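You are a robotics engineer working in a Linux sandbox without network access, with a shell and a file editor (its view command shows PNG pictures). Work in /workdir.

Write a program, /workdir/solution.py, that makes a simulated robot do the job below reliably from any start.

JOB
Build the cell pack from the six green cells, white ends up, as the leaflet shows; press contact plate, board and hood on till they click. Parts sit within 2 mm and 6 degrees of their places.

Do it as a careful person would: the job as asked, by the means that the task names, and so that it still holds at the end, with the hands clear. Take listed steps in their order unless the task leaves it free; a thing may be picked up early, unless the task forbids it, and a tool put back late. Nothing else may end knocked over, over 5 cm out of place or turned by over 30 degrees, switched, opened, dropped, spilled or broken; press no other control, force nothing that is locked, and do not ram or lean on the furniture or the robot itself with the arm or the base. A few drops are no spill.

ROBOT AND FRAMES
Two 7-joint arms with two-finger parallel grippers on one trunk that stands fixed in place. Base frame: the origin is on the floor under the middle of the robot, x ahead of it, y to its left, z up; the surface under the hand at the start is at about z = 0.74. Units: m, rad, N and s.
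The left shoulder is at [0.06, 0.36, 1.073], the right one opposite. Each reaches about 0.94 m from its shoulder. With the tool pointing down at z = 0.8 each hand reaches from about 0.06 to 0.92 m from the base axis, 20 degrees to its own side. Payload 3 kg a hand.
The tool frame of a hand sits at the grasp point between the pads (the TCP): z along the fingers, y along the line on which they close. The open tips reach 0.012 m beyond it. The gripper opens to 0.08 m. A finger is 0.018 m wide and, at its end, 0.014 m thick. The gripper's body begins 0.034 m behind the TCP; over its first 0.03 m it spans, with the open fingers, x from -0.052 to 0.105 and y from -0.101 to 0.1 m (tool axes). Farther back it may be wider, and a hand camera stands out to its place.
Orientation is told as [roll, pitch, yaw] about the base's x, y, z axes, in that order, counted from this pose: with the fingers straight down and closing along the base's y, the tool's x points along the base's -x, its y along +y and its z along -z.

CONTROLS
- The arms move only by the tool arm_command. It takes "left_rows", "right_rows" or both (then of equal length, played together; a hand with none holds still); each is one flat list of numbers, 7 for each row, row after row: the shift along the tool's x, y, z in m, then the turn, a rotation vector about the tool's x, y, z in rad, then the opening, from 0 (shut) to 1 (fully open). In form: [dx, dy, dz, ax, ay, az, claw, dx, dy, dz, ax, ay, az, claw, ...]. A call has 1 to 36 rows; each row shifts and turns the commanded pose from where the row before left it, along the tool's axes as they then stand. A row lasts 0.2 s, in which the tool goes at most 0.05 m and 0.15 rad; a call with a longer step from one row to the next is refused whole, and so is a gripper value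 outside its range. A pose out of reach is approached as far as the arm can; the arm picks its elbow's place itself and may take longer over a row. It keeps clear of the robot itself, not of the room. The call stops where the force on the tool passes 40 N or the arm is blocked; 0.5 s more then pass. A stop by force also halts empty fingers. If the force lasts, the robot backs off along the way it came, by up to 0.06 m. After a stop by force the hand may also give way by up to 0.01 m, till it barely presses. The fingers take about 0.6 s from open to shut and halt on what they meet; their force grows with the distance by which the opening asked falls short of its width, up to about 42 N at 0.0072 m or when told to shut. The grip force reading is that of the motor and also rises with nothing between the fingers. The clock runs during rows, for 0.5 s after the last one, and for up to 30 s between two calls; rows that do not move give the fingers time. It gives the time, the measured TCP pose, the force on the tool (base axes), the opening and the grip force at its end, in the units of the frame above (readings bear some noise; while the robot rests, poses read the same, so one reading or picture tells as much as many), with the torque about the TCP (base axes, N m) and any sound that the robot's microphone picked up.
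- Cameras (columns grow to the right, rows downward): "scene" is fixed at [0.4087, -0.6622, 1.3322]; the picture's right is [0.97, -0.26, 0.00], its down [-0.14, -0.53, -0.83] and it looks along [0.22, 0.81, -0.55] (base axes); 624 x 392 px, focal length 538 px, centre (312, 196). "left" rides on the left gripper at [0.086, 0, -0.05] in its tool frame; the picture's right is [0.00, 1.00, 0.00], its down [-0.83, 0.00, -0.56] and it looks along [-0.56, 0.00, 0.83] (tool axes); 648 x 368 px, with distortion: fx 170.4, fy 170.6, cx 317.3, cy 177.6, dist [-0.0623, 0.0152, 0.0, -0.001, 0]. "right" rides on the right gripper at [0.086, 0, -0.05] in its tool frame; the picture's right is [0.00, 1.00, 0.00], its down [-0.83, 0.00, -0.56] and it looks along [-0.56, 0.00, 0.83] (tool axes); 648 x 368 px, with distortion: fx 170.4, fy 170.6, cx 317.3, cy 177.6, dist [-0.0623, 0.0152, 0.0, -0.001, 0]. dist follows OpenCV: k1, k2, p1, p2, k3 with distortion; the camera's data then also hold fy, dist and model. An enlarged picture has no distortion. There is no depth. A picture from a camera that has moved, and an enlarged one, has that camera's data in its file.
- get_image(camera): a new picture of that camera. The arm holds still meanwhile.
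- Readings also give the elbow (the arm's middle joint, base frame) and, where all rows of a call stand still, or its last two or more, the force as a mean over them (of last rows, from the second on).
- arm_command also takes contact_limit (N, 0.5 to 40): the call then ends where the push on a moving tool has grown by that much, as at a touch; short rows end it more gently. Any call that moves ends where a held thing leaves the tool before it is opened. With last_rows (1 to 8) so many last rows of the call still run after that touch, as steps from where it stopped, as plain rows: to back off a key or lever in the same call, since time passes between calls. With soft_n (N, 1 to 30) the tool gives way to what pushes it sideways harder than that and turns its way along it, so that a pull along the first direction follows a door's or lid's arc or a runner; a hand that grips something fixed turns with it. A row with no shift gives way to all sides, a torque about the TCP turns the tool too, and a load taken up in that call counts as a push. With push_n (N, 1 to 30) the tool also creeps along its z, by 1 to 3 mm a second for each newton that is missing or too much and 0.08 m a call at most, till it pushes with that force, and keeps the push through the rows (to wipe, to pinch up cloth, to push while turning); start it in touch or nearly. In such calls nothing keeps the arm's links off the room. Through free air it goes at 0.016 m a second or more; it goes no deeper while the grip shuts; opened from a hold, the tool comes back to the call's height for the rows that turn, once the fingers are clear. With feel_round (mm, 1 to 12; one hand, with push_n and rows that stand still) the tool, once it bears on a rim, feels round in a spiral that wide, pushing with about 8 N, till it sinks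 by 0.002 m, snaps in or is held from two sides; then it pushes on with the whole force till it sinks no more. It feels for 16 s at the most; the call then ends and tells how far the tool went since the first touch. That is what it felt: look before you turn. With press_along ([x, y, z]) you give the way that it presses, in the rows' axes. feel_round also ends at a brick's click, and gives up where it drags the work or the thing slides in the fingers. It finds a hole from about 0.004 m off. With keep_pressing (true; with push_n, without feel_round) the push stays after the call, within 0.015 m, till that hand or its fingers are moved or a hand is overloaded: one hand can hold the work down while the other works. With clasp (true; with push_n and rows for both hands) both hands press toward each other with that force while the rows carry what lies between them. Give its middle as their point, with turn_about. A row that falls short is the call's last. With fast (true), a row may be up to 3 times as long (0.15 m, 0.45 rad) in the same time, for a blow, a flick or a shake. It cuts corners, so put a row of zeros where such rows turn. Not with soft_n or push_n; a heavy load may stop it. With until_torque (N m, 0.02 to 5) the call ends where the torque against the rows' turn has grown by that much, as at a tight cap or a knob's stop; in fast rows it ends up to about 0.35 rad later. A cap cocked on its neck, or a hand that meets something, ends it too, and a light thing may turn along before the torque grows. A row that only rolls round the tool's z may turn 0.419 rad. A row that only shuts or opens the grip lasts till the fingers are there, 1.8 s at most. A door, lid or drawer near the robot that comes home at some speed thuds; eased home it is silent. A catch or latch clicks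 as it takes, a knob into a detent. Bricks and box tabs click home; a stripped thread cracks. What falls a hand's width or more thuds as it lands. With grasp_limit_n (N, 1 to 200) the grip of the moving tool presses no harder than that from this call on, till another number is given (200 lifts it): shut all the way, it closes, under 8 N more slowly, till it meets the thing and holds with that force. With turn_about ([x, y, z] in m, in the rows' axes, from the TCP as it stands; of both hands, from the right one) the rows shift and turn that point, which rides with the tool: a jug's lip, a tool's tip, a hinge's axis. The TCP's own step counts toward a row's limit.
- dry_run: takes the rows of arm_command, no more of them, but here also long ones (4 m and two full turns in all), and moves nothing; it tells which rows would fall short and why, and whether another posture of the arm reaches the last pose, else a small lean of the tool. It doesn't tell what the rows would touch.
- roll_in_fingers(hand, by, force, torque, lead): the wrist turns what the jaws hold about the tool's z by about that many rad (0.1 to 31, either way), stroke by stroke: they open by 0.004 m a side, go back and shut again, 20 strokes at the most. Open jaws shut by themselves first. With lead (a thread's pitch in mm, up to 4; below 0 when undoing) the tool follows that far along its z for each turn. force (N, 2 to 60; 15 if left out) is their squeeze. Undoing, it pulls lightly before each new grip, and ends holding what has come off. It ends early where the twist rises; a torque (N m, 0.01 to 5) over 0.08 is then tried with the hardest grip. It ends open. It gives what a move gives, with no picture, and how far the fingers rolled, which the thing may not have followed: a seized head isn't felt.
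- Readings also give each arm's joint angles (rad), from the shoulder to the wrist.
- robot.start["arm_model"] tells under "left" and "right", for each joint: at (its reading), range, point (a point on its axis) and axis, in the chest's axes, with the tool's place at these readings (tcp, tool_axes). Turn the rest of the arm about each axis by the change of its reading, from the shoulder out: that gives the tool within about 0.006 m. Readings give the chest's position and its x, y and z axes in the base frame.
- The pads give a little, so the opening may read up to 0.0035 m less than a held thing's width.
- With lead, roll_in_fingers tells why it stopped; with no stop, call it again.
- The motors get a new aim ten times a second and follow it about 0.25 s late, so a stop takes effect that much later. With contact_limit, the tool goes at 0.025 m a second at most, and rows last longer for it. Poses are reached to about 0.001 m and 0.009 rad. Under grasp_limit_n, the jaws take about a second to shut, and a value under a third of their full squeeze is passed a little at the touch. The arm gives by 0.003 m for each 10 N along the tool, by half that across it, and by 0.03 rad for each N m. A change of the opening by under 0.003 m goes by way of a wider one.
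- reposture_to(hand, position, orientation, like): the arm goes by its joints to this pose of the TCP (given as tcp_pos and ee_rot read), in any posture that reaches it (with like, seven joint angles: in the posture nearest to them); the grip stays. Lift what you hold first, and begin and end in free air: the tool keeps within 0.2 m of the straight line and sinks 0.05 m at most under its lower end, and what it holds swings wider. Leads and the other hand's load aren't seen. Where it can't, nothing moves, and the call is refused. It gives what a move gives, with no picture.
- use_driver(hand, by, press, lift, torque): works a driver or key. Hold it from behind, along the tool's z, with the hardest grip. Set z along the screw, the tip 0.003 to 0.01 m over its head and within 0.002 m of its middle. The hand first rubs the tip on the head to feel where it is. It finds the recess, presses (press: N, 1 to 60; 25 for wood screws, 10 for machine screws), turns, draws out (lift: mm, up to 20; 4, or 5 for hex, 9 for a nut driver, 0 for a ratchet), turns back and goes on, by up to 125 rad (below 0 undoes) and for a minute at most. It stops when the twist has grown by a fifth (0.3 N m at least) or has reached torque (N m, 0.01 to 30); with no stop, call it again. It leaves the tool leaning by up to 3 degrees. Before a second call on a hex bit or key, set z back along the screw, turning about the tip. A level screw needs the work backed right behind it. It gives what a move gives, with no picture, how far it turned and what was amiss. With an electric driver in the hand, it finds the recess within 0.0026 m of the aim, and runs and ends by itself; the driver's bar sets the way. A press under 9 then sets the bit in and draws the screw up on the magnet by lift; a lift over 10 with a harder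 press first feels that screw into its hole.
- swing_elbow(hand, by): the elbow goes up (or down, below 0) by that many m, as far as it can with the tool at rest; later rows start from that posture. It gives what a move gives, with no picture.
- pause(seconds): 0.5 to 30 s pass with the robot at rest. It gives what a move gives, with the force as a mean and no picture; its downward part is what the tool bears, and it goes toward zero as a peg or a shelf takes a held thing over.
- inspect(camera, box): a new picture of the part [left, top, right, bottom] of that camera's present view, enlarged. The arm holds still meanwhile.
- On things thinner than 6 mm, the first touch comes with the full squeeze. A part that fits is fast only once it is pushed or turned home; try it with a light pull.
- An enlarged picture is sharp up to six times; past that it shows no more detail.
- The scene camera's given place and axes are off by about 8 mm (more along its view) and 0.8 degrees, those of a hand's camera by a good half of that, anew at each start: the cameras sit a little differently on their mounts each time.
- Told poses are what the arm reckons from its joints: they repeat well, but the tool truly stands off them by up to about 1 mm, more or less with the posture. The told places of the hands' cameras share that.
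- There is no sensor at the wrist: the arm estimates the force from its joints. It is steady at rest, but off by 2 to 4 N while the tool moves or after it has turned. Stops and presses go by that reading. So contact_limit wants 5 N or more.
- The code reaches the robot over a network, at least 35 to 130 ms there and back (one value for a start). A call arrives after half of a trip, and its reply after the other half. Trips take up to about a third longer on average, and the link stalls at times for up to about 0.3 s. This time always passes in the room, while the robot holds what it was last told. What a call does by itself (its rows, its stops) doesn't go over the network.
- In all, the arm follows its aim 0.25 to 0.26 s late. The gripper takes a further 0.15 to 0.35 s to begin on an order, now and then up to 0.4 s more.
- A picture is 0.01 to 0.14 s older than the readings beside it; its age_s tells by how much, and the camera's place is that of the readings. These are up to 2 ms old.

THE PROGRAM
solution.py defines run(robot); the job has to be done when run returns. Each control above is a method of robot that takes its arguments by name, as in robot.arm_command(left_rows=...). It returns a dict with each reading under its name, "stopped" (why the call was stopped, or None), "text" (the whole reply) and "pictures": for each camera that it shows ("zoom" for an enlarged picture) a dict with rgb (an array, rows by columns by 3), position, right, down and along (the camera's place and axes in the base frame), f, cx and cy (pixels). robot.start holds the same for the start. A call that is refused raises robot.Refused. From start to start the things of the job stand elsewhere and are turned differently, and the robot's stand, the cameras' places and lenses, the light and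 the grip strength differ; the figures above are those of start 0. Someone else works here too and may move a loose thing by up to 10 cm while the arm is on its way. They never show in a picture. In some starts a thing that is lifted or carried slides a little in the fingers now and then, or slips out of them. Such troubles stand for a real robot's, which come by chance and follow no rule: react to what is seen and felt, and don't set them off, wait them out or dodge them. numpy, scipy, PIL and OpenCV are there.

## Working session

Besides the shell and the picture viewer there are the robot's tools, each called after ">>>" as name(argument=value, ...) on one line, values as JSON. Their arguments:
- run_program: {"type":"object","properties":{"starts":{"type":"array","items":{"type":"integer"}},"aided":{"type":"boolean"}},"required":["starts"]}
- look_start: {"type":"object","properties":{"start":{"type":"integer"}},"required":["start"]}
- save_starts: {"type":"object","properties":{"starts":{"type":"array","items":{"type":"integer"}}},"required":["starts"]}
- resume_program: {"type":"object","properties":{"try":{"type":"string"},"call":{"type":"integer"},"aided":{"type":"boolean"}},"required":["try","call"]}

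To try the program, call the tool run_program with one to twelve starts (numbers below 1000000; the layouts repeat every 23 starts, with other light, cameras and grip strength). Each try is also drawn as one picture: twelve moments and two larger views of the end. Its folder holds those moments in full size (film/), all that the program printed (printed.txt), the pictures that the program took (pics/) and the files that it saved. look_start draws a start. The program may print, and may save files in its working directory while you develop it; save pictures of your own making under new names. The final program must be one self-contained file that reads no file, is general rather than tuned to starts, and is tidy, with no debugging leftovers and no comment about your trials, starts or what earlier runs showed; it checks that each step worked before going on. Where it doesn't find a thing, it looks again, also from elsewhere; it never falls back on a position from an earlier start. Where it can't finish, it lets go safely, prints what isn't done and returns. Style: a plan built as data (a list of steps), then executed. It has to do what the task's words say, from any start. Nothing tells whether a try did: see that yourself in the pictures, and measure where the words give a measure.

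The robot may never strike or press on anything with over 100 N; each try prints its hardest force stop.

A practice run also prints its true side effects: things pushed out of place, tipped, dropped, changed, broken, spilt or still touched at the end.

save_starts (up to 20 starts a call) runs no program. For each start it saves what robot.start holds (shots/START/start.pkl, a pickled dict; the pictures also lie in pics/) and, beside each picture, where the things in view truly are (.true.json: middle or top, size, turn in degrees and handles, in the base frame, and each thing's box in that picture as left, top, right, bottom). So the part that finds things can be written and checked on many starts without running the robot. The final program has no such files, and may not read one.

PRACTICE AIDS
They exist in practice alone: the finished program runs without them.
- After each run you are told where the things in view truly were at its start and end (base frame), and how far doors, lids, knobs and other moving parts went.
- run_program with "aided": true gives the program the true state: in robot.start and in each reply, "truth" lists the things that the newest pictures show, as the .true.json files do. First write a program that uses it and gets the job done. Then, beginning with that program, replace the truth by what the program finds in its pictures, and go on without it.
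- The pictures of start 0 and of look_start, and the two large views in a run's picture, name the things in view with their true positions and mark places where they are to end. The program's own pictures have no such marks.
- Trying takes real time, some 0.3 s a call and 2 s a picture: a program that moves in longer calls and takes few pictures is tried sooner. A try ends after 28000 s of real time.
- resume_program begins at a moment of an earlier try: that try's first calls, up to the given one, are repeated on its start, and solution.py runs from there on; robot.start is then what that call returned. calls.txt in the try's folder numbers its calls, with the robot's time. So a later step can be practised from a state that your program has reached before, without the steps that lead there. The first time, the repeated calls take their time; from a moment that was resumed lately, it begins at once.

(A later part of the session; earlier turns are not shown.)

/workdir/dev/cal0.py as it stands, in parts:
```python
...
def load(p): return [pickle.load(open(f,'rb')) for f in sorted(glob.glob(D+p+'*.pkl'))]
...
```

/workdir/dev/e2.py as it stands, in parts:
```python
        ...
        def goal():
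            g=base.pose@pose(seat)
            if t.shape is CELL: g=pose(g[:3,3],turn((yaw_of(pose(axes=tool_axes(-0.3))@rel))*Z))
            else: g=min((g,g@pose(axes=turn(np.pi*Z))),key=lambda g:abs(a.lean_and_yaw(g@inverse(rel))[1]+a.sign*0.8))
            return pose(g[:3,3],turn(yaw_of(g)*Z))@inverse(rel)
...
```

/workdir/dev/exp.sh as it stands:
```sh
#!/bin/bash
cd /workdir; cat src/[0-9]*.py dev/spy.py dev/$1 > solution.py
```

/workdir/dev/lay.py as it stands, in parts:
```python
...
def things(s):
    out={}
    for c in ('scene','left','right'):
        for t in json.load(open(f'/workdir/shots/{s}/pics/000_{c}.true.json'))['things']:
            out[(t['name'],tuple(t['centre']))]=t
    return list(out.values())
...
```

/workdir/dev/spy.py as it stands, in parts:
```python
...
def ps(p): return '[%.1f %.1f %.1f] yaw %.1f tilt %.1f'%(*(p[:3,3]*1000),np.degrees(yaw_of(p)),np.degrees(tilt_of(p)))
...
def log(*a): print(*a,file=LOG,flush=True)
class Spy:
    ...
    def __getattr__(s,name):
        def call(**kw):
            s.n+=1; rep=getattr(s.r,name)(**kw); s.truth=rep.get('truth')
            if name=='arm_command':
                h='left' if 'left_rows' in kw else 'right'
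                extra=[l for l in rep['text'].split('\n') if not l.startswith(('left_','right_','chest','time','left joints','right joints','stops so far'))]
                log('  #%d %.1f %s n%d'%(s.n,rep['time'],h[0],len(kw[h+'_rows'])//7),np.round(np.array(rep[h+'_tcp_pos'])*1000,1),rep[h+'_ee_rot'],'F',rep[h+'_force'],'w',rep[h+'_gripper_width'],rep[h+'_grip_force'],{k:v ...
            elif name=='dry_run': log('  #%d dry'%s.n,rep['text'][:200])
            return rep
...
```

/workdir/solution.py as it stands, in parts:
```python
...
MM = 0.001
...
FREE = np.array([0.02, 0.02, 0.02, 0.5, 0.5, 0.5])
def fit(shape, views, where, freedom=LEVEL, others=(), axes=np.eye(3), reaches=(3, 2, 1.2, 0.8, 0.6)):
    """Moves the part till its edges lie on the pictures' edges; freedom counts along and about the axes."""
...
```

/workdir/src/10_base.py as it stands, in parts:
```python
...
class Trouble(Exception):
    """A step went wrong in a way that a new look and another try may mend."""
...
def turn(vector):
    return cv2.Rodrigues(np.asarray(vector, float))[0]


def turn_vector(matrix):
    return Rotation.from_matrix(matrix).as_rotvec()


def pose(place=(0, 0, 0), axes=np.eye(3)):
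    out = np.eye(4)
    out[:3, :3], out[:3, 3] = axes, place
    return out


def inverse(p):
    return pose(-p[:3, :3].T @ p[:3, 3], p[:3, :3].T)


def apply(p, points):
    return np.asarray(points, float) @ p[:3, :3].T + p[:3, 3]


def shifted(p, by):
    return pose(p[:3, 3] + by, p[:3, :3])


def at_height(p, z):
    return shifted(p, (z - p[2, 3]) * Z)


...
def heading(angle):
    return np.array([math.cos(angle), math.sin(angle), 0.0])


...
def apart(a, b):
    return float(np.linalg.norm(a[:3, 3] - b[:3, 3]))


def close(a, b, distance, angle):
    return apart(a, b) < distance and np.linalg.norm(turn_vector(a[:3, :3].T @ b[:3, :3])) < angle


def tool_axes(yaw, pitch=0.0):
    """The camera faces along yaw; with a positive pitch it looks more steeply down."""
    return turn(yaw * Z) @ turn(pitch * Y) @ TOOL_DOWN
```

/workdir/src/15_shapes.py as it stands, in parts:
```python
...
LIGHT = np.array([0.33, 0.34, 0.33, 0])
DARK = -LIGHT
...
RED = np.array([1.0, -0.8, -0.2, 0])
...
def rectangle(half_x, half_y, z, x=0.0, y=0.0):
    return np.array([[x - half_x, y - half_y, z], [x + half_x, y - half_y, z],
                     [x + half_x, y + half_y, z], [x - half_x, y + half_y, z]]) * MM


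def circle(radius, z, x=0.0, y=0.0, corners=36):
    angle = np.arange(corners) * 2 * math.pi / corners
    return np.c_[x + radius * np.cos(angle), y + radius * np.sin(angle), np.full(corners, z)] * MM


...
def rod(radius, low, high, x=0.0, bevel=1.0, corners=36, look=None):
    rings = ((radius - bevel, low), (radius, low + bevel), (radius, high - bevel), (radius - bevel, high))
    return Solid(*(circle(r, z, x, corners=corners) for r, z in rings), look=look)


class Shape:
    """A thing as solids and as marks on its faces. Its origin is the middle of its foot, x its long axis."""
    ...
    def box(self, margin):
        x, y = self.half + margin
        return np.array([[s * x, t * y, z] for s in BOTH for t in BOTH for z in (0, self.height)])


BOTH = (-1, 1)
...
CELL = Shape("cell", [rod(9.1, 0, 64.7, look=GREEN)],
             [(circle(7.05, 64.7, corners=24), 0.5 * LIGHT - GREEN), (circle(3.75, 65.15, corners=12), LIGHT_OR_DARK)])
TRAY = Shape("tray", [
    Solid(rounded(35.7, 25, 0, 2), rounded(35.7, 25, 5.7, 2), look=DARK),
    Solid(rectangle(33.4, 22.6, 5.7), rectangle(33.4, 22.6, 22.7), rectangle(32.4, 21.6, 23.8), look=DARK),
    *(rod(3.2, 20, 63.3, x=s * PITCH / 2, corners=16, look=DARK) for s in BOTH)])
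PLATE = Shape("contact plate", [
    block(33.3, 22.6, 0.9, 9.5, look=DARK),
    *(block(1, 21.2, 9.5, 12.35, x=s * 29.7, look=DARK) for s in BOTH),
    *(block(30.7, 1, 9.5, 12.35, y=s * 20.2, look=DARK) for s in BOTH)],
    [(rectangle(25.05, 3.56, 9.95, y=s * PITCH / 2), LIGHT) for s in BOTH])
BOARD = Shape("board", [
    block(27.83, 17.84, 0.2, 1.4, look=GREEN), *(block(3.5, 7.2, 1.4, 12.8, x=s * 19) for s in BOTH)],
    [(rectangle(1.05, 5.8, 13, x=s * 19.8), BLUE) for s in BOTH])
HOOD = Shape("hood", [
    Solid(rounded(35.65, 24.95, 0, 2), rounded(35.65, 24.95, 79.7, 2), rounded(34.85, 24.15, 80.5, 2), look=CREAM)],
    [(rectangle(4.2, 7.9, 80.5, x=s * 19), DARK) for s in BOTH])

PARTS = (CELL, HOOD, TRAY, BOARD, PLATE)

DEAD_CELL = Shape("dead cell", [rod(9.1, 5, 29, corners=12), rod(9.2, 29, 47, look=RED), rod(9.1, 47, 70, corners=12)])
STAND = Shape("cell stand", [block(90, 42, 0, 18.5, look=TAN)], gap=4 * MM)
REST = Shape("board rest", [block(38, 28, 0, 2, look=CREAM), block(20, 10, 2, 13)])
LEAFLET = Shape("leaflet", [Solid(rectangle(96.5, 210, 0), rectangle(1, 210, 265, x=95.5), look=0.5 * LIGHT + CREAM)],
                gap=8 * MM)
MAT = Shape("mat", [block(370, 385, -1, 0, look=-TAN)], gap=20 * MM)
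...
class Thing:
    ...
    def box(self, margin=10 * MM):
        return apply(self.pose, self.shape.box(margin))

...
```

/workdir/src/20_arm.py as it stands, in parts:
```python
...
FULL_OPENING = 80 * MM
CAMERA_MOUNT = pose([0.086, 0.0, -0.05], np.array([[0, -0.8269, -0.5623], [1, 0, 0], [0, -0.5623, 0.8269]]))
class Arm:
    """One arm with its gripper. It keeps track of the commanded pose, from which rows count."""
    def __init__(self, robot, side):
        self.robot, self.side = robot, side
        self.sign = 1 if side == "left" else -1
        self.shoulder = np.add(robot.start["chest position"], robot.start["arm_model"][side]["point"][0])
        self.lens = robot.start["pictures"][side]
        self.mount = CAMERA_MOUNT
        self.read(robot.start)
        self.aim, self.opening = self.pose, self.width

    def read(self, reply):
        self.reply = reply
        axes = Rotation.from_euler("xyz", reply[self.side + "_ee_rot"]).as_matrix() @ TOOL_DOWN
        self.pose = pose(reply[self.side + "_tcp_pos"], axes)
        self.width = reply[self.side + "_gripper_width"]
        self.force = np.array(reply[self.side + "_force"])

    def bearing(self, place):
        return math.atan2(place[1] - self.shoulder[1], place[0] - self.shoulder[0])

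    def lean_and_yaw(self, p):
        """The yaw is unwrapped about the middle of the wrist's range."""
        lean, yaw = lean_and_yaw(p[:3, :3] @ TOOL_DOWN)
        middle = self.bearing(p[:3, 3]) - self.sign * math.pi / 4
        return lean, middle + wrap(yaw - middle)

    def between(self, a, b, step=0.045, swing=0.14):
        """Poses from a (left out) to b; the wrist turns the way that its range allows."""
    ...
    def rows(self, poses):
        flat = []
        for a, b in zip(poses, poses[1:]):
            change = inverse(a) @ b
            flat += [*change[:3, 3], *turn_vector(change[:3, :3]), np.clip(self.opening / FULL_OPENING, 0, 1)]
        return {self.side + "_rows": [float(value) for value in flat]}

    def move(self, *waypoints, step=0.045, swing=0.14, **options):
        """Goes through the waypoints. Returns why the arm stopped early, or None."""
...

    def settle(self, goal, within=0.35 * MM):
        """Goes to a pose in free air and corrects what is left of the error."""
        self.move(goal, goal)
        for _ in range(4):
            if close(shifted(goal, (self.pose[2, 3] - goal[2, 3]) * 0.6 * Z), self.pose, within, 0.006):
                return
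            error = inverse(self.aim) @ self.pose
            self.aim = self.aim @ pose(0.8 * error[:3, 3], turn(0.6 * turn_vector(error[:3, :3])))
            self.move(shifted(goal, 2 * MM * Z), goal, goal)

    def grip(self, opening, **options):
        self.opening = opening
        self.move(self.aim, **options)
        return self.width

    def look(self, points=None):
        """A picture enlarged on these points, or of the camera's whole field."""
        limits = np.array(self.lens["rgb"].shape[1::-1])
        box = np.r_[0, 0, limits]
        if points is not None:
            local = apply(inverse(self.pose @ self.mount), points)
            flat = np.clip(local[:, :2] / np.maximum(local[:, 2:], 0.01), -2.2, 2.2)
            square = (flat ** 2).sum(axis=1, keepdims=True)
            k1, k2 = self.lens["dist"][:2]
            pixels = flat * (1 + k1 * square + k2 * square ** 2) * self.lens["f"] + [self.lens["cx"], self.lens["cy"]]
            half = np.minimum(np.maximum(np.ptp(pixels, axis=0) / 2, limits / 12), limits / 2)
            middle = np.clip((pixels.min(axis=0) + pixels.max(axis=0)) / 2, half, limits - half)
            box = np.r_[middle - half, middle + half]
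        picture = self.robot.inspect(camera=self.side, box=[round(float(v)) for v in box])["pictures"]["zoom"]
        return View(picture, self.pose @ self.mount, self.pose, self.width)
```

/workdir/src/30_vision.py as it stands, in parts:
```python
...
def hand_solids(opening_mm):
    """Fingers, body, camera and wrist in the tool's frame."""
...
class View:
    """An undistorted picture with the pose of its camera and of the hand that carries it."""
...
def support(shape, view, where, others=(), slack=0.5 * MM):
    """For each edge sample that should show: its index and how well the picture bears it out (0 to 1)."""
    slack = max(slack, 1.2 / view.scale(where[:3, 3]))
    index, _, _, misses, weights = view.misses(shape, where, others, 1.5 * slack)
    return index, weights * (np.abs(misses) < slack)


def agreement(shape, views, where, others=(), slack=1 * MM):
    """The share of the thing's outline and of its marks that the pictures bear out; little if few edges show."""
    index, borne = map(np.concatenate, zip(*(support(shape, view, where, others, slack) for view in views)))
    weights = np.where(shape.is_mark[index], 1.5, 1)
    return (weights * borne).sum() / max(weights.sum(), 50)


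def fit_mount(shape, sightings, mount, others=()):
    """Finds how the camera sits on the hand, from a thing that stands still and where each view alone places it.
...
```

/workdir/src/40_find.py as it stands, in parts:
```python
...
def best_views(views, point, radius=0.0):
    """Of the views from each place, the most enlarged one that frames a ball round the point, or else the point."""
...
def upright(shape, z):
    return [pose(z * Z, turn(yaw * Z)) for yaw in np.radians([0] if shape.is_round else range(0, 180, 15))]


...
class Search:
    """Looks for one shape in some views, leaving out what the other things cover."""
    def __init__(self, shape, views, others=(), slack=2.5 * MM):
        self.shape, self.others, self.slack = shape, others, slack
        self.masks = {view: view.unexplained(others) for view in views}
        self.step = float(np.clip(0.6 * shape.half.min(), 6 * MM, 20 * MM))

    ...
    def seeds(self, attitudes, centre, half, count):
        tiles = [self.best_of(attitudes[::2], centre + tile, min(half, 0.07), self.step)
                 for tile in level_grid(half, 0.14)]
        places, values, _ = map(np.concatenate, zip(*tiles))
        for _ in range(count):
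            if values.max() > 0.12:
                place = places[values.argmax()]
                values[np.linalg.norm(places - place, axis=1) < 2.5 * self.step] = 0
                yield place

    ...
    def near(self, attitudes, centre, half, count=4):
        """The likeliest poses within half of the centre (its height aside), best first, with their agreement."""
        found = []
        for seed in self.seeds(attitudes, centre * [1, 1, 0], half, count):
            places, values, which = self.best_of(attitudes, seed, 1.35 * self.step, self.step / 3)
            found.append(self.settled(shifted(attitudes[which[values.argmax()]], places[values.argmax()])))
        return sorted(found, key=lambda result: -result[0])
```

View /workdir/dev/v.png

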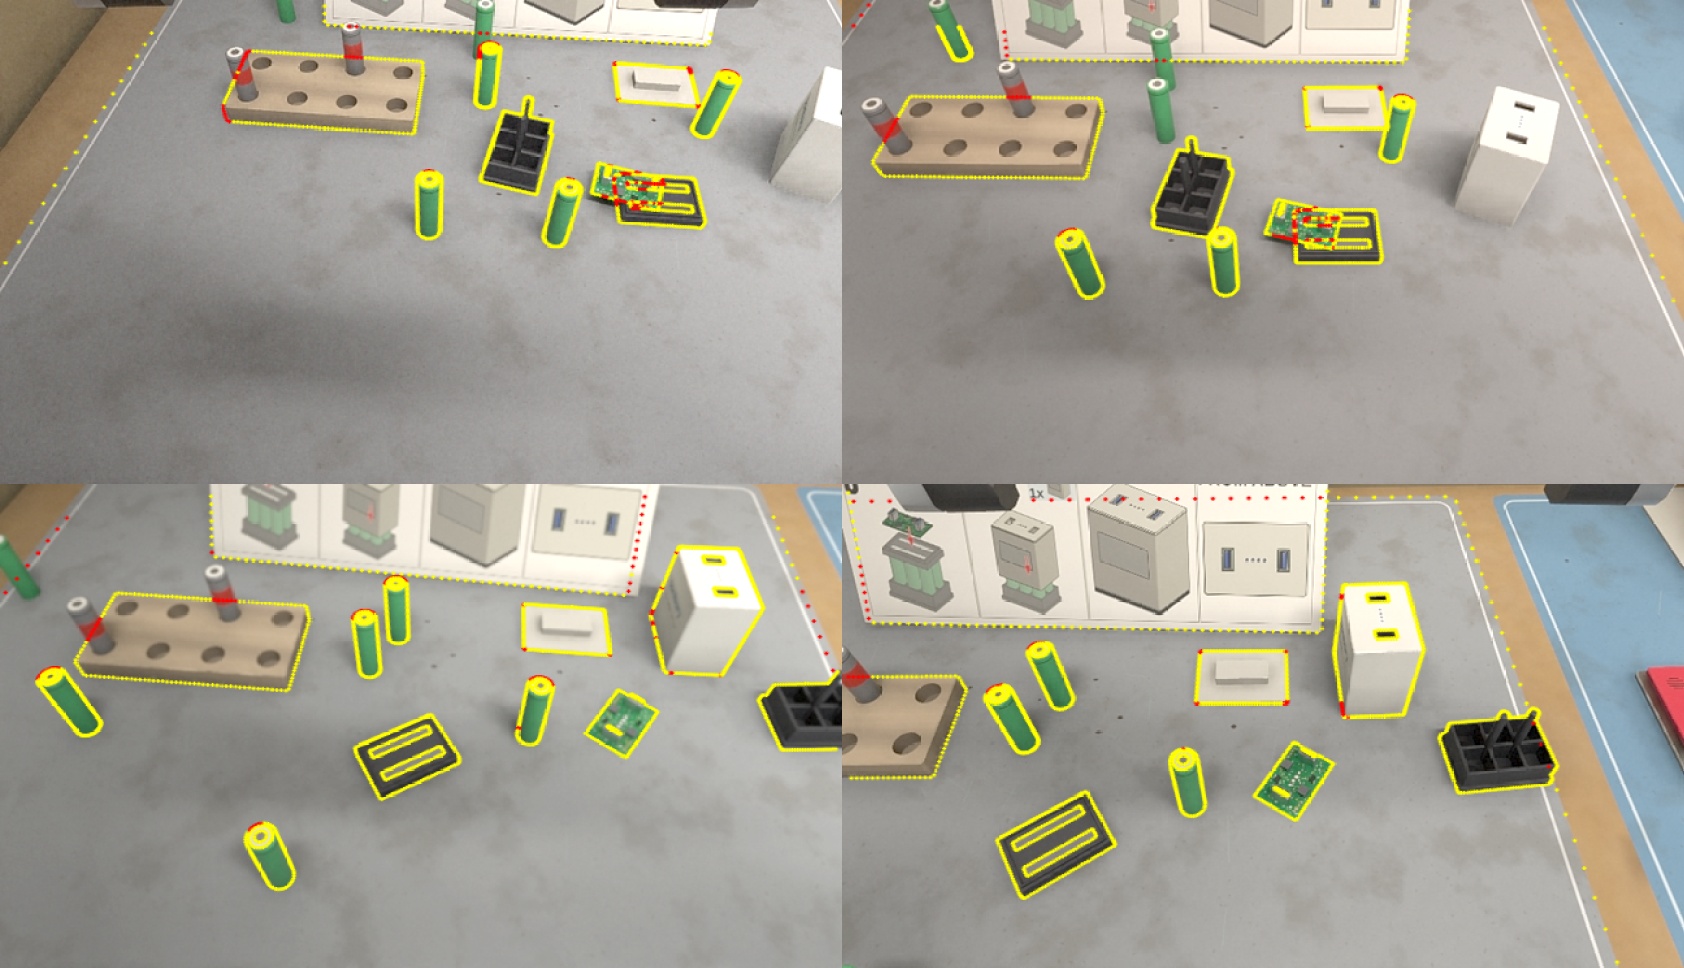

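```bash
cd /workdir && python3 - <<'EOF'
s=open('src/15_shapes.py').read()
s=s.replace('''    [(rectangle(4.2, 7.9, 80.5, x=s * 19), DARK) for s in BOTH])''','''    [(rectangle(4.2, 7.9, 80.5, x=s * 19), DARK) for s in BOTH])''')
s=s.replace('''DEAD_CELL = Shape("dead cell", [rod(9.1, 5, 29, corners=12), rod(9.2, 29, 47, look=RED), rod(9.1, 47, 70, corners=12)])''',
'''DEAD_CELL = Shape("dead cell", [rod(9.1, 5, 69.7, corners=12), rod(9.2, 29, 47, bevel=0.1, look=RED)],
                  [(circle(7.05, 69.7, corners=12), LIGHT)], gap=1.5 * MM)''')
open('src/15_shapes.py','w').write(s)
s=open('src/40_find.py').read()
s=s.replace('self.step = float(np.clip(0.6 * shape.half.min(), 6 * MM, 20 * MM))','self.step = float(np.clip(0.12 * shape.radius, 6 * MM, 20 * MM))')
s=s.replace('''        for _ in range(count):
            if values.max() > 0.12:
                place = places[values.argmax()]
                values[np.linalg.norm(places - place, axis=1) < 2.5 * self.step] = 0''','''        values[np.abs(places - centre).max(axis=1) > half + self.step] = 0
        for _ in range(count):
            if values.max() > 0.12:
                place = places[values.argmax()]
                values[np.linalg.norm(places - place, axis=1) < 3 * self.step] = 0''')
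s+='''

TABLE_HEIGHT = 0.7405
FOUND = 0.6
STOCK = {LEAFLET: 1, CELL: 6, DEAD_CELL: 4, STAND: 1, HOOD: 1, TRAY: 1, BOARD: 1, PLATE: 1, REST: 1}


class Bench:
    """What stands where on the work mat."""

    def __init__(self, level=TABLE_HEIGHT):
        self.level, self.mat, self.things = level, None, []
        self.stock = dict(STOCK)

    def all(self, shape):
        return [thing for thing in self.things if thing.shape is shape]

    def but(self, *left_out):
        return [thing for thing in self.things if thing not in left_out]

    def lacking(self, shape):
        return self.stock[shape] - len(self.all(shape))

    def has_left(self, thing, views):
        """Whether the views show the thing's place, and no such thing there."""
        views = best_views(views, thing.middle, thing.shape.radius / 2)
        borne = [support(thing.shape, view, thing.pose, self.but(thing), 3 * MM)[1] for view in views]
        return any(len(values) > 40 for values in borne) and np.concatenate(borne).mean() < 0.5

    def add_found(self, shape, views, attitudes):
        search = Search(shape, views, self.things, slack=(5 if shape is LEAFLET else 2.5) * MM)
        for score, where in search.near(attitudes, self.mat.pose[:3, 3] - 0.05 * X, 0.42, 3 * self.lacking(shape) + 3):
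            thing = Thing(shape, where)
            points = np.vstack([thing.cloud, thing.middle])
            solid = [other for other in self.things if {other.shape, shape} != {STAND, DEAD_CELL}]
            if score > FOUND and self.lacking(shape) and all(other.distance(points) > -5 * MM for other in solid):
                self.things.append(thing)

    def update(self, views):
        """Forgets the things that have left their places, and looks for all that are missing."""
        square = [pose(self.level * Z)]
        if self.mat is None:
            found = Search(MAT, views, slack=8 * MM).near(square, 0.7 * X, 0.28)
            if not found or found[0][0] < 0.3:
                raise Trouble("the work mat is not in sight")
            self.mat = Thing(MAT, found[0][1])
        self.things = [thing for thing in self.things if thing.shape is LEAFLET or not self.has_left(thing, views)]
        for shape in self.stock:
            if self.lacking(shape):
                self.add_found(shape, views, square if shape is LEAFLET else upright(shape, self.level))
'''
open('src/40_find.py','w').write(s)

s=open('src/20_arm.py').read()
a=s.index('    def settle(');b=s.index('    def grip(')
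s=s[:a]+'''    def reaches(self, p):
        """A quick test by the wrist's distance from the shoulder and by the range of its turn."""
        back = p[:3, 3] - 0.207 * p[:3, 2] - self.shoulder
        along = back @ p[:3, 2]
        stretch = math.hypot(along, np.linalg.norm(back - along * p[:3, 2]) - 0.088)
        twist = self.lean_and_yaw(p)[1] - self.bearing(p[:3, 3]) + self.sign * math.pi / 4
        return stretch < 0.712 and abs(twist) < 2.7

    def can_follow(self, *waypoints):
        poses = self.along(waypoints, step=0.5, swing=0.6)
        try:
            return "every row is in reach" in self.robot.dry_run(**self.rows(poses))["text"]
        except self.robot.Refused:
            return False

    def settle(self, goal, point=(0, 0, 0), within=0.35 * MM):
        """Goes to a pose in free air, and on till this point of the tool is right over its place."""
        stopped, target = self.move(goal, goal), goal
        for _ in range(3):
            error = (apply(goal, point) - apply(self.pose, point)) * [1, 1, 0.4]
            if stopped or np.linalg.norm(error) < within:
                break
            target = shifted(target, 0.8 * error)
            stopped = self.move(shifted(target, 2 * MM * Z), target, target)
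        return stopped

'''+s[b:]
s=s.replace('''        return View(picture, self.pose @ self.mount, self.pose, self.width)''','''        return View(picture, self.pose @ self.mount, self.pose, self.width)

    def lookouts(self):
        places = {"left": ((0.46, 0.12, 0.1), (0.52, 0.32, -0.1)), "right": ((0.52, 0.0, 0.0), (0.46, -0.2, 0.35))}
        return [pose([x, y, 1.1], tool_axes(yaw, -0.08)) for x, y, yaw in places[self.side]]

    def overlook(self):
        """Two pictures of the table ahead of the fingers: its far part, and all of it."""
        fields = ([[-0.7, -0.47, 1], [0.7, 0.32, 1]], [[-1.4, -1.2, 1], [1.4, 0.32, 1]])
        return [self.look(apply(self.pose @ self.mount, corners)) for corners in fields]''')
open('src/20_arm.py','w').write(s)
EOF
cat > src/50_room.py <<'EOF'


# ---------------------------------------------------------------- keeping clear

WALL_GAP = 60 * MM
TRAVEL_HEIGHT = 0.145


def hand_corners(hand, opening):
    return apply(hand, np.vstack([solid.corners for solid in hand_solids(round(opening / MM))]))


class Room:
    """The things that a hand has to keep clear of, with the wall at the mat's left."""

    def __init__(self, bench, *left_out):
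        self.level = bench.level
        self.wall = bench.mat.pose[1, 3] + MAT.half[1] + WALL_GAP
        self.things = bench.but(*left_out)
        self.clouds = [thing.cloud for thing in self.things]

    def gaps(self, hand, opening):
        """The hand's distance from each thing; distances of over 0.05 m aren't told apart."""
        back, gaps = inverse(hand), []
        for cloud in self.clouds:
            local = apply(back, cloud)
            local = local[np.all((local > [-0.11, -0.16, -0.33]) & (local < [0.17, 0.16, 0.07]), axis=1)]
            solids = hand_solids(round(opening / MM)) if len(local) else []
            gaps.append(min([0.05] + [solid.distance(local).min() for solid in solids]))
        return gaps

    def clearance(self, hand, opening):
        return min([self.wall - hand_corners(hand, opening)[:, 1].max(), *self.gaps(hand, opening)])

    def route(self, arm, start, goal):
        """Waypoints that lift the empty hand over the things, take it round the leaflet and lower it to the goal."""
        height = max(self.level + TRAVEL_HEIGHT, min(start[2, 3], goal[2, 3]))
        a, b = (at_height(p, max(p[2, 3], height)) for p in (start, goal))
        routes = [[a, b]] + [[a, *(shifted(p, min(0, x - p[0, 3]) * X) for p in (a, b)), b] for x in (0.76, 0.66)]
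        routes += [[a, *(shifted(p, min(0, self.wall - 0.2 - p[1, 3]) * Y) for p in route[1:-1] or route), b]
                   for route in routes]

        def freedom(route):
            poses = [p for pair in zip(route, route[1:]) for p in arm.between(*pair, step=0.03, swing=0.25)]
            return min(20 * MM, *(self.clearance(p, arm.opening) for p in poses))

        best = routes[0] if freedom(routes[0]) >= 20 * MM else max(routes, key=freedom)
        return [*best, goal]
EOF
cat > src/70_job.py <<'EOF'


# ---------------------------------------------------------------- the job

# Places of the camera round a thing: direction (degrees), distance, height, the hand's pitch and its turn aside.
ORBIT = ((-80, 0.08, 0.16, 0, 0), (-40, 0.14, 0.13, 0, 20), (-10, 0.03, 0.19, 20, 0),
         (20, 0.1, 0.22, 0, 0), (40, 0.12, 0.12, -15, -20), (75, 0.08, 0.16, 0, 0))


class Looker:
    """Moves the empty hands about and keeps track of the bench."""

    def __init__(self, robot):
        self.robot = robot
        self.arms = [Arm(robot, side) for side in ("left", "right")]
        self.bench = Bench()

    def travel(self, arm, goal):
        if self.bench.mat is None:
            route = [at_height(arm.aim, max(arm.aim[2, 3], TABLE_HEIGHT + TRAVEL_HEIGHT)), goal]
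        else:
            route = Room(self.bench).route(arm, arm.aim, goal)
        stopped = arm.move(*route, goal)
        if stopped:
            raise Trouble(f"the {arm.side} hand did not get where it should: {stopped}")

    def park(self, arm):
        rest = pose([0.34, 0.33 * arm.sign, 1.05], tool_axes(0))
        if not close(arm.aim, rest, 0.01, 0.05):
            self.travel(arm, rest)

    def make_way_for(self, arm):
        for other in self.arms:
            if other is not arm:
                self.park(other)

    def viewpoints(self, arm, thing, orbit):
        """Those poses of the orbit round the thing that are in reach and clear."""
        room, poses = Room(self.bench), []
        for direction, distance, height, pitch, aside in orbit:
            yaw = arm.bearing(thing.middle) + math.radians(direction)
            axes = tool_axes(yaw + math.radians(aside), math.radians(pitch))
            hand = pose(thing.middle - distance * heading(yaw) + height * Z - axes @ arm.mount[:3, 3], axes)
            hand = at_height(hand, max(hand[2, 3], self.bench.level + 0.12))
            if arm.reaches(hand) and room.clearance(hand, FULL_OPENING) > 20 * MM:
                poses.append(hand)
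        return poses

    def calibrate_on(self, arm, thing):
        """Goes round the thing to find how the camera sits on the hand. Gives the thing's pose, or None."""
        sightings, where = [], thing.pose
        for hand in self.viewpoints(arm, thing, ORBIT):
            self.travel(arm, hand)
            view = arm.look(thing.box(30 * MM))
            found = Search(thing.shape, [view], slack=0.8 * MM).near([shifted(where, -where[:3, 3] * [1, 1, 0])], where[:3, 3], 0.027, 2)
            if found and found[0][0] > 0.4:
                where = found[0][1]
                best = fit(thing.shape, [view], where, FREE)
                if agreement(thing.shape, [view], best) > 0.55:
                    sightings.append((view, best))
        if len(sightings) < 5:
            return None
        mount, where, worst = fit_mount(thing.shape, sightings, arm.mount)
        log('cal',arm.side,thing.shape.name,len(sightings),ms(mount),ps(where),'worst %.2f'%(worst/MM))
        if worst > 0.6 * MM:
            return None
        arm.mount = mount
        return where

    def calibrate(self, arm):
        self.make_way_for(arm)
        for lookout in 2 * arm.lookouts():
            self.travel(arm, lookout)
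            self.bench = Bench()
            self.bench.update(arm.overlook())
            parts = [thing for thing in self.bench.things if thing.shape in PARTS]
            parts.sort(key=lambda thing: (-len(self.viewpoints(arm, thing, ORBIT)), thing.shape is CELL, thing.pose[0, 3]))
            for thing in parts[:2]:
                if self.calibrate_on(arm, thing) is not None:
                    return
        raise Trouble(f"the {arm.side} camera could not be calibrated")

    def survey(self):
        views = []
        for arm in sorted(self.arms, key=lambda arm: -arm.aim[0, 3]):
            self.make_way_for(arm)
            for lookout in arm.lookouts():
                self.travel(arm, lookout)
                views += arm.overlook()
        return views
EOF
cat >> dev/spy.py <<'EOF'
def ms(m): return str(((m[:3,3]-CAMERA_MOUNT[:3,3])*1000).round(2))+str((turn_vector(m[:3,:3]@CAMERA_MOUNT[:3,:3].T)*1000).round(1))
SH={'cell tray':TRAY,'green cell':CELL,'contact plate':PLATE,'usb board':BOARD,'case hood':HOOD,'cell stand':STAND,'dead cell':DEAD_CELL,'board rest':REST,'leaflet':LEAFLET}
EOF
cat > dev/e5.py <<'EOF'
def run(robot):
    robot=Spy(robot)
    J=Looker(robot)
    try:
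        for a in J.arms: J.calibrate(a)
        log('SURVEY');V=J.survey();J.bench=Bench();J.bench.update(V)
        for t in J.bench.things: log('found',t.shape.name,ps(t.pose))
    except Trouble as e: log('TROUBLE',e)
EOF
dev/exp.sh e5.py
```

```text
(no output)
```

>>> run_program(starts=[7,3,11,19], aided=true)

```text
start 7: the program ran to its end; ended at 92 s after 56 calls; force stops 0; side effects: none; picture: runs/011_start7/film.png
truly, at the start (base frame, m): cell tray middle [0.746, 0.063, 0.772], turned -12.0 degrees; green cell middle [0.661, 0.031, 0.773], turned -53.0 degrees; green cell middle [0.8, -0.112, 0.773], turned -131.0 degrees; green cell middle [0.891, 0.102, 0.773], turned -26.0 degrees; green cell middle [0.658, 0.135, 0.773], turned -47.0 degrees; green cell middle [0.937, 0.324, 0.773], turned -1.0 degrees; green cell middle [0.82, 0.095, 0.773], turned -108.0 degrees; contact plate middle [0.705, -0.057, 0.746], turned -89.0 degrees; usb board middle [0.711, -0.03, 0.759], turned -105.0 degrees; case hood middle [0.762, -0.195, 0.78], turned -24.0 degrees; dead cell middle [0.786, 0.322, 0.778], turned -90.0 degrees; battery cover middle [0.8, -0.436, 0.755], turned -90.0 degrees; dead cell middle [0.834, 0.226, 0.778], turned -90.0 degrees; cell stand middle [0.81, 0.25, 0.749], turned -90.0 degrees
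truly, at the end (base frame, m): cell tray middle [0.746, 0.063, 0.772], turned -12.0 degrees; green cell middle [0.661, 0.031, 0.773], turned -53.0 degrees; green cell middle [0.8, -0.112, 0.773], turned -131.0 degrees; green cell middle [0.891, 0.102, 0.773], turned -26.0 degrees; green cell middle [0.658, 0.135, 0.773], turned -47.0 degrees; green cell middle [0.937, 0.324, 0.773], turned -1.0 degrees; green cell middle [0.82, 0.095, 0.773], turned -108.0 degrees; contact plate middle [0.705, -0.057, 0.746], turned -89.0 degrees; usb board middle [0.711, -0.03, 0.759], turned -105.0 degrees; case hood middle [0.762, -0.195, 0.78], turned -24.0 degrees; dead cell middle [0.786, 0.322, 0.778], turned -90.0 degrees; cell stand middle [0.81, 0.25, 0.749], turned -90.0 degrees; dead cell middle [0.834, 0.226, 0.778], turned -90.0 degrees

start 3: the program ran to its end; ended at 86 s after 57 calls; force stops 0; side effects: none; picture: runs/011_start3/film.png
truly, at the start (base frame, m): cell tray middle [0.771, 0.114, 0.772], turned -157.0 degrees; green cell middle [0.851, 0.348, 0.773], turned -56.0 degrees; green cell middle [0.585, 0.015, 0.773], turned 109.0 degrees; green cell middle [0.659, 0.223, 0.773], turned -102.0 degrees; green cell middle [0.734, 0.179, 0.773], turned 97.0 degrees; green cell middle [0.594, 0.104, 0.773], turned 62.0 degrees; green cell middle [0.641, 0.151, 0.773], turned -123.0 degrees; contact plate middle [0.709, -0.042, 0.746], turned 135.0 degrees; usb board middle [0.744, -0.025, 0.755], turned -92.0 degrees; case hood middle [0.552, -0.084, 0.78], turned 159.0 degrees; battery cover middle [0.75, -0.386, 0.755], turned -90.0 degrees; dead cell middle [0.736, 0.372, 0.778], turned -90.0 degrees; wide parts rest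 middle [0.75, -0.47, 0.746], turned -90.0 degrees; circuit board middle [0.75, -0.47, 0.755], turned -90.0 degrees; board rest middle [0.81, -0.025, 0.747], turned -90.0 degrees; dead cell middle [0.784, 0.276, 0.778], turned -90.0 degrees
truly, at the end (base frame, m): cell tray middle [0.771, 0.114, 0.772], turned -157.0 degrees; green cell middle [0.851, 0.348, 0.773], turned -56.0 degrees; green cell middle [0.585, 0.015, 0.773], turned 109.0 degrees; green cell middle [0.659, 0.223, 0.773], turned -102.0 degrees; green cell middle [0.734, 0.179, 0.773], turned 97.0 degrees; green cell middle [0.594, 0.104, 0.773], turned 62.0 degrees; green cell middle [0.641, 0.151, 0.773], turned -123.0 degrees; contact plate middle [0.709, -0.042, 0.746], turned 135.0 degrees; usb board middle [0.744, -0.025, 0.755], turned -92.0 degrees; case hood middle [0.552, -0.084, 0.78], turned 159.0 degrees; dead cell middle [0.736, 0.372, 0.778], turned -90.0 degrees; dead cell middle [0.784, 0.276, 0.778], turned -90.0 degrees; cell stand middle [0.76, 0.3, 0.749], turned -90.0 degrees

start 11: the program ran to its end; ended at 30 s after 17 calls; force stops 0; side effects: none; picture: runs/011_start11/film.png
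truly, at the start (base frame, m): cell tray middle [0.485, 0.147, 0.772], turned 41.0 degrees; green cell middle [0.666, 0.033, 0.773], turned -151.0 degrees; green cell middle [0.782, 0.11, 0.773], turned -169.0 degrees; green cell middle [0.555, 0.245, 0.773], turned -174.0 degrees; green cell middle [0.737, 0.017, 0.773], turned -18.0 degrees; green cell middle [0.783, 0.325, 0.773], turned 24.0 degrees; green cell middle [0.547, 0.047, 0.773], turned -56.0 degrees; contact plate middle [0.643, -0.048, 0.746], turned -107.0 degrees; usb board middle [0.781, -0.129, 0.754], turned -180.0 degrees; case hood middle [0.642, -0.231, 0.78], turned -167.0 degrees; dead cell middle [0.686, 0.322, 0.778], turned -90.0 degrees; dead cell middle [0.734, 0.226, 0.778], turned -90.0 degrees; cell stand middle [0.71, 0.25, 0.749], turned -90.0 degrees; board rest middle [0.751, -0.108, 0.746], turned -90.0 degrees; battery cover middle [0.7, -0.436, 0.755], turned -90.0 degrees; leaflet middle [0.929, 0.06, 0.873], turned -90.0 degrees
truly, at the end (base frame, m): cell tray middle [0.485, 0.147, 0.772], turned 41.0 degrees; green cell middle [0.666, 0.033, 0.773], turned -151.0 degrees; green cell middle [0.782, 0.11, 0.773], turned -169.0 degrees; green cell middle [0.555, 0.245, 0.773], turned -174.0 degrees; green cell middle [0.737, 0.017, 0.773], turned -18.0 degrees; green cell middle [0.783, 0.325, 0.773], turned 24.0 degrees; green cell middle [0.547, 0.047, 0.773], turned -56.0 degrees; contact plate middle [0.643, -0.048, 0.746], turned -107.0 degrees; usb board middle [0.781, -0.129, 0.754], turned -180.0 degrees; case hood middle [0.642, -0.231, 0.78], turned -167.0 degrees; dead cell middle [0.686, 0.322, 0.778], turned -90.0 degrees; cell stand middle [0.71,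 0.25, 0.749], turned -90.0 degrees

start 19: the program ran to its end; ended at 84 s after 55 calls; force stops 0; side effects: none; picture: runs/011_start19/film.png
truly, at the start (base frame, m): cell tray middle [0.807, 0.091, 0.772], turned 106.0 degrees; green cell middle [0.888, 0.208, 0.773], turned -149.0 degrees; green cell middle [0.802, 0.02, 0.773], turned 1.0 degrees; green cell middle [0.629, 0.19, 0.773], turned 96.0 degrees; green cell middle [0.649, 0.304, 0.773], turned -100.0 degrees; green cell middle [0.646, 0.092, 0.773], turned 105.0 degrees; green cell middle [0.627, 0.25, 0.773], turned -162.0 degrees; contact plate middle [0.717, 0.043, 0.746], turned 48.0 degrees; usb board middle [0.788, -0.192, 0.746], turned 86.0 degrees; case hood middle [0.69, -0.191, 0.78], turned 53.0 degrees; battery cover middle [0.8, -0.386, 0.755], turned -90.0 degrees; wide parts rest middle [0.8, -0.47, 0.746], turned -90.0 degrees; circuit board middle [0.8, -0.47, 0.755], turned -90.0 degrees; dead cell middle [0.786, 0.372, 0.778], turned -90.0 degrees; board rest middle [0.86, -0.025, 0.747], turned -90.0 degrees; dead cell middle [0.834, 0.276, 0.778], turned -90.0 degrees
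truly, at the end (base frame, m): cell tray middle [0.807, 0.091, 0.772], turned 106.0 degrees; green cell middle [0.888, 0.208, 0.773], turned -149.0 degrees; green cell middle [0.802, 0.02, 0.773], turned 1.0 degrees; green cell middle [0.629, 0.19, 0.773], turned 96.0 degrees; green cell middle [0.649, 0.304, 0.773], turned -100.0 degrees; green cell middle [0.646, 0.092, 0.773], turned 105.0 degrees; green cell middle [0.627, 0.25, 0.773], turned -162.0 degrees; contact plate middle [0.717, 0.043, 0.746], turned 48.0 degrees; usb board middle [0.788, -0.192, 0.746], turned 86.0 degrees; case hood middle [0.668, -0.244, 0.78], turned 55.0 degrees; dead cell middle [0.786, 0.372, 0.778], turned -90.0 degrees
```

```bash
cd /workdir; for s in 7 3 11 19; do echo == $s; grep -v '^  #' runs/011_start$s/log.txt; done
```

```text
== 7
cal left cell 6 [-0.21 -0.5   2.79][  6.9 -15.7  -4. ] [659.3 134.6 739.4] yaw 46.2 tilt 0.7 worst 2.14
cal left cell 6 [-1.13 -1.28  1.38][-0.7  0.8 -2.8] [660.4 32.4 738.9] yaw -12.4 tilt 0.5 worst 1.46
cal left cell 6 [ 0.56 -0.35 -1.45][ 3.  -4.5  3.4] [657.8 135.0 740.8] yaw 41.7 tilt 0.6 worst 0.67
cal left cell 6 [ 1.09 -0.62 -0.55][-0.7 -6.   5.2] [660.5 32.1 739.7] yaw -38.2 tilt 0.3 worst 0.51
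TROUBLE the left hand did not get where it should: stopped in row 10 (left hand): the arm was blocked (forearm on something outside); the commanded pose is now the measured one
== 3
cal left hood 6 [-7.27 -3.86  2.68][ 0.3 -2.6  0.3] [551.2 -83.6 739.4] yaw 159.5 tilt 0.1 worst 0.20
cal right cell 6 [ 2.21  3.13 -4.43][-2.   1.  -2.3] [585.2 13.2 739.7] yaw -20.5 tilt 0.2 worst 0.47
SURVEY
found leaflet [967.0 1.3 740.5] yaw 0.9 tilt 0.0
found cell [594.1 101.7 740.5] yaw -17.1 tilt 0.0
found cell [659.5 221.0 740.5] yaw 8.7 tilt 0.0
found cell [584.8 12.9 740.5] yaw 9.5 tilt 0.0
found cell [640.6 148.9 740.5] yaw -33.2 tilt 0.0
found cell [734.2 176.7 740.5] yaw 16.0 tilt 0.0
found cell [853.2 347.1 737.1] yaw 45.4 tilt 0.8
found dead cell [735.7 369.8 740.5] yaw -3.6 tilt 0.0
found dead cell [781.6 275.0 740.5] yaw 0.2 tilt 0.0
found cell stand [758.4 299.3 740.5] yaw 90.3 tilt 0.0
found hood [551.4 -85.3 740.5] yaw 159.4 tilt 0.0
found tray [770.3 112.0 740.5] yaw 23.5 tilt 0.0
found board [742.4 -28.0 747.6] yaw 87.4 tilt 14.4
found contact plate [707.8 -43.3 740.5] yaw 134.9 tilt 0.0
found board rest [811.0 -27.1 740.5] yaw 90.4 tilt 0.0
== 11
cal left tray 6 [-5.49  1.95 -1.22][-8.9 -6.3  2.3] [484.9 147.6 741.1] yaw 41.5 tilt 0.1 worst 0.38
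TROUBLE the left hand did not get where it should: stopped in row 9 (left hand): the arm was blocked; the commanded pose is now the measured one
== 19
cal left cell 6 [-4.69  0.48 10.66][-5.3 -0.3 -2.6] [626.8 249.9 739.3] yaw -3.9 tilt 0.2 worst 0.14
cal right contact plate 5 [ 7.84 -1.58 -3.22][ 3.4 -4.1  2.5] [717.0 42.6 738.9] yaw 48.3 tilt 0.2 worst 0.12
SURVEY
found leaflet [1032.2 109.6 740.5] yaw 0.2 tilt 0.0
found cell [646.6 92.3 740.5] yaw 7.4 tilt 0.0
found cell [628.8 190.6 740.5] yaw -28.1 tilt 0.0
found cell [627.5 250.2 740.5] yaw 20.6 tilt 0.0
found cell [803.3 20.1 740.5] yaw 17.1 tilt 0.0
found cell [890.8 208.5 737.0] yaw -32.6 tilt 0.7
found cell [648.5 304.6 740.5] yaw 1.6 tilt 0.0
found dead cell [784.3 372.1 740.5] yaw 1.9 tilt 0.0
found dead cell [831.3 276.7 740.5] yaw 0.6 tilt 0.0
found cell stand [808.6 301.0 740.5] yaw 90.5 tilt 0.0
found hood [668.1 -244.5 740.5] yaw 54.7 tilt 0.0
found tray [806.9 90.6 740.5] yaw 107.0 tilt 0.0
found board [787.2 -193.0 740.5] yaw 86.0 tilt 0.0
found contact plate [716.6 42.0 740.5] yaw 48.2 tilt 0.0
found board rest [861.5 -25.3 740.5] yaw 90.3 tilt 0.0
```

```bash
cd /workdir && for s in 7 11; do echo == $s; grep -v 'look\|^cal' runs/011_start$s/log.txt | tail -6 | cut -c1-120; done; ls runs/011_start11 runs/011_start11/film | head -40; tail -3 runs/011_start11/calls.txt | cut -c1-200
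```

```text
== 7
  #48 80.6 l n7 [683.1  14.9 885.4] [0.003, 0.346, -0.667] F [0.2, -0.7, -0.7] w 0.0799 0.1  
  #50 83.4 l n10 [643.1  37.4 942.2] [-0.002, 0.002, -0.15] F [-0.1, 0.3, 0.0] w 0.0799 0.1  
  #52 85.2 l n5 [633.9  -2.6 866. ] [0.002, -0.258, -0.147] F [1.1, -0.1, -0.5] w 0.0799 0.1  
  #54 88.5 l n12 [660.4  40.  881.7] [0.0, 0.0, 0.811] F [-0.9, -0.6, 0.6] w 0.0799 0.1  
  #56 92.0 l n14 [453.2 223.2 987.9] [0.002, -0.007, 0.288] F [-0.3, -1.0, -0.6] w 0.0799 0.1  the left forearm leant on
TROUBLE the left hand did not get where it should: stopped in row 10 (left hand): the arm was blocked (forearm on someth
== 11
  #9 18.8 l n7 [501.9 121.5 885.8] [0.004, 0.349, -0.661] F [-1.2, 1.1, 0.0] w 0.0801 0.0  
  #11 21.6 l n10 [461.9 143.9 941.9] [0.002, -0.002, -0.131] F [-0.2, 0.7, -0.7] w 0.0801 0.1  
  #13 23.3 l n5 [453.2 103.8 865.9] [0.002, -0.26, -0.131] F [-1.7, 2.5, 1.2] w 0.0801 0.1  
  #15 26.5 l n12 [479.2 146.2 882.1] [0.002, 0.0, 0.827] F [-1.0, 2.2, 0.3] w 0.0801 0.1  
  #17 29.7 l n10 [ 360.3  300.6 1023.7] [-0.002, -0.003, 0.124] F [-1.2, 2.0, 0.0] w 0.0801 0.0  the left forearm leant 
TROUBLE the left hand did not get where it should: stopped in row 9 (left hand): the arm was blocked; the commanded pose
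runs/011_start11:
calls.txt
film
film.png
log.txt
pics
printed.txt
solution.py
v0003.pkl
v0004.pkl
v0006.pkl
v0008.pkl
v0010.pkl
v0012.pkl
v0014.pkl
v0016.pkl

runs/011_start11/film:
00_0s.png
01_0s.png
02_14s.png
03_14s.png
04_14s.png
05_19s.png
06_19s.png
07_26s.png
08_26s.png
09_26s.png
10_30s.png
11_30s.png
15 26.5 s arm_command
16 26.5 s inspect
17 29.7 s arm_command
```

View /workdir/runs/011_start11/film.png

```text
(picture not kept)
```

View /workdir/runs/011_start7/film.png

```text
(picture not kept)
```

```bash
cd /workdir && grep -h 'leant' runs/011_start*/log.txt | cut -c90-500; python3 - <<'EOF'
import pickle
d=pickle.load(open('/workdir/shots/13/start.pkl','rb'));print(d['arm_model']['left'])
s=open('/workdir/dev/spy.py').read()
s=s.replace("'F',rep[h+'_force'],","'E',np.round(np.array(rep[h+'_elbow'])*1000).astype(int),'F',rep[h+'_force'],")
open('/workdir/dev/spy.py','w').write(s)
EOF
cat > dev/e6.py <<'EOF'
def run(robot):
    robot=Spy(robot)
    J=Looker(robot);L,R=J.arms;J.park(R)
    D=[]
    def st(t): log('Q',t,np.round(L.reply['left_elbow'],3),np.round(L.reply['left_joint angles'],2),L.reply['time']);D.append((t,L.pose,L.reply['left_joint angles'],L.reply['left_elbow']))
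    def go(x,y,z,yaw=0,p=0): G=pose([x,y,z],tool_axes(yaw,p));L.move(G,G);st((x,y,z,yaw,p))
    st('start')
    go(.46,.12,1.1);go(.46,.12,.88);go(.46,.12,.88,-1.5);go(.46,.12,.88,-3);go(.46,.12,.88,0);go(.46,.12,.88,1);go(.46,.12,.88,0)
    L.move(*[L.aim]*15);st('rest')
    go(.44,0,.88);go(.66,.03,.88);go(.46,.12,.88)
    L.read(robot.swing_elbow(hand='left',by=0.1));st('swing');log('Q',L.reply['text'][:300].split('\n')[0],L.reply['stopped'])
    go(.46,.12,.9);go(.44,0,.88);go(.66,.03,.88);go(.46,.12,.88);go(.7,.3,.88);go(.46,.12,.88)
    L.read(robot.swing_elbow(hand='left',by=0.1));st('swing')
    go(.46,.12,1.1);go(.38,.3,1.05)
    pickle.dump(D,open('q.pkl','wb'))
EOF
dev/exp.sh e6.py
```

```text
01 0.0  the left forearm leant on something, up to 42 N | hardest press of base, trunk or arm so far: 31 N | stopped in row 9 (left hand): the arm was blocked
 0.1  the left forearm leant on something, up to 132 N | hardest press of base, trunk or arm so far: 48 N | stopped in row 10 (left hand): the arm was blocked (forearm on something outside)
{'at': [-0.00524, -0.23632, 0.0754, 2.53736, 0.02391, 0.84247, 0.05323], 'range': [[-2.86234, 2.86234], [-1.72788, 1.72788], [-2.86234, 2.86234], [0.10472, 3.03687], [-2.86234, 2.86234], [-0.57596, 3.12414], [-3.64774, 2.07694]], 'point': [[0.06, 0.36, 0.0], [0.06, 0.36, 0.0], [-0.014, 0.3596, 0.3072], [0.0661, 0.3538, 0.3265], [0.4065, 0.3341, 0.1316], [0.4065, 0.3341, 0.1316], [0.4941, 0.3295, 0.0244]], 'axis': [[0.0, 0.0, -1.0], [-0.0052, 1.0, 0.0], [0.234, 0.0012, -0.9722], [0.068, 0.9975, 0.0176], [-0.7436, 0.0389, 0.6675], [0.0521, 0.9986, -0.0002], [0.0025, 0.0, 1.0]], 'slides': [False, False, False, False, False, False, False], 'tcp': [0.4938, 0.3295, -0.0756], 'tool_axes': [[-1.0, -0.0012, 0.0025], [-0.0012, 1.0, 0.0],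 [-0.0025, 0.0, -1.0]]}
```

>>> run_program(starts=[13])

```text
start 13: the program ran to its end; ended at 48 s after 22 calls; force stops 0; side effects: none; picture: runs/012_start13/film.png
truly, at the start (base frame, m): cell tray middle [0.676, -0.169, 0.772], turned -85.0 degrees; green cell middle [0.641, 0.059, 0.773], turned 84.0 degrees; green cell middle [0.696, 0.195, 0.773], turned -15.0 degrees; green cell middle [0.738, 0.175, 0.773], turned 16.0 degrees; green cell middle [0.616, 0.411, 0.773], turned -2.0 degrees; green cell middle [0.762, 0.538, 0.773], turned -69.0 degrees; green cell middle [0.51, 0.227, 0.773], turned -102.0 degrees; contact plate middle [0.611, 0.152, 0.746], turned 123.0 degrees; usb board middle [0.661, -0.016, 0.746], turned 146.0 degrees; case hood middle [0.754, -0.082, 0.78], turned -178.0 degrees; battery cover middle [0.7, -0.336, 0.755], turned -90.0 degrees; dead cell middle [0.686, 0.422, 0.778], turned -90.0 degrees; circuit board middle [0.7, -0.42, 0.755], turned -90.0 degrees; wide parts rest middle [0.7, -0.42, 0.746], turned -90.0 degrees; dead cell middle [0.734, 0.326, 0.778], turned -90.0 degrees; cell stand middle [0.71, 0.35, 0.749], turned -90.0 degrees
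truly, at the end (base frame, m): cell tray middle [0.676, -0.169, 0.772], turned -85.0 degrees; green cell middle [0.641, 0.059, 0.773], turned 84.0 degrees; green cell middle [0.696, 0.195, 0.773], turned -15.0 degrees; green cell middle [0.738, 0.175, 0.773], turned 16.0 degrees; green cell middle [0.616, 0.411, 0.773], turned -2.0 degrees; green cell middle [0.762, 0.538, 0.773], turned -69.0 degrees; green cell middle [0.51, 0.227, 0.773], turned -102.0 degrees; contact plate middle [0.611, 0.152, 0.746], turned 123.0 degrees; usb board middle [0.661, -0.016, 0.746], turned 146.0 degrees; case hood middle [0.754, -0.082, 0.78], turned -178.0 degrees; dead cell middle [0.686, 0.422, 0.778], turned -90.0 degrees; dead cell middle [0.734, 0.326, 0.778], turned -90.0 degrees; cell stand middle [0.71, 0.35, 0.749], turned -90.0 degrees
```

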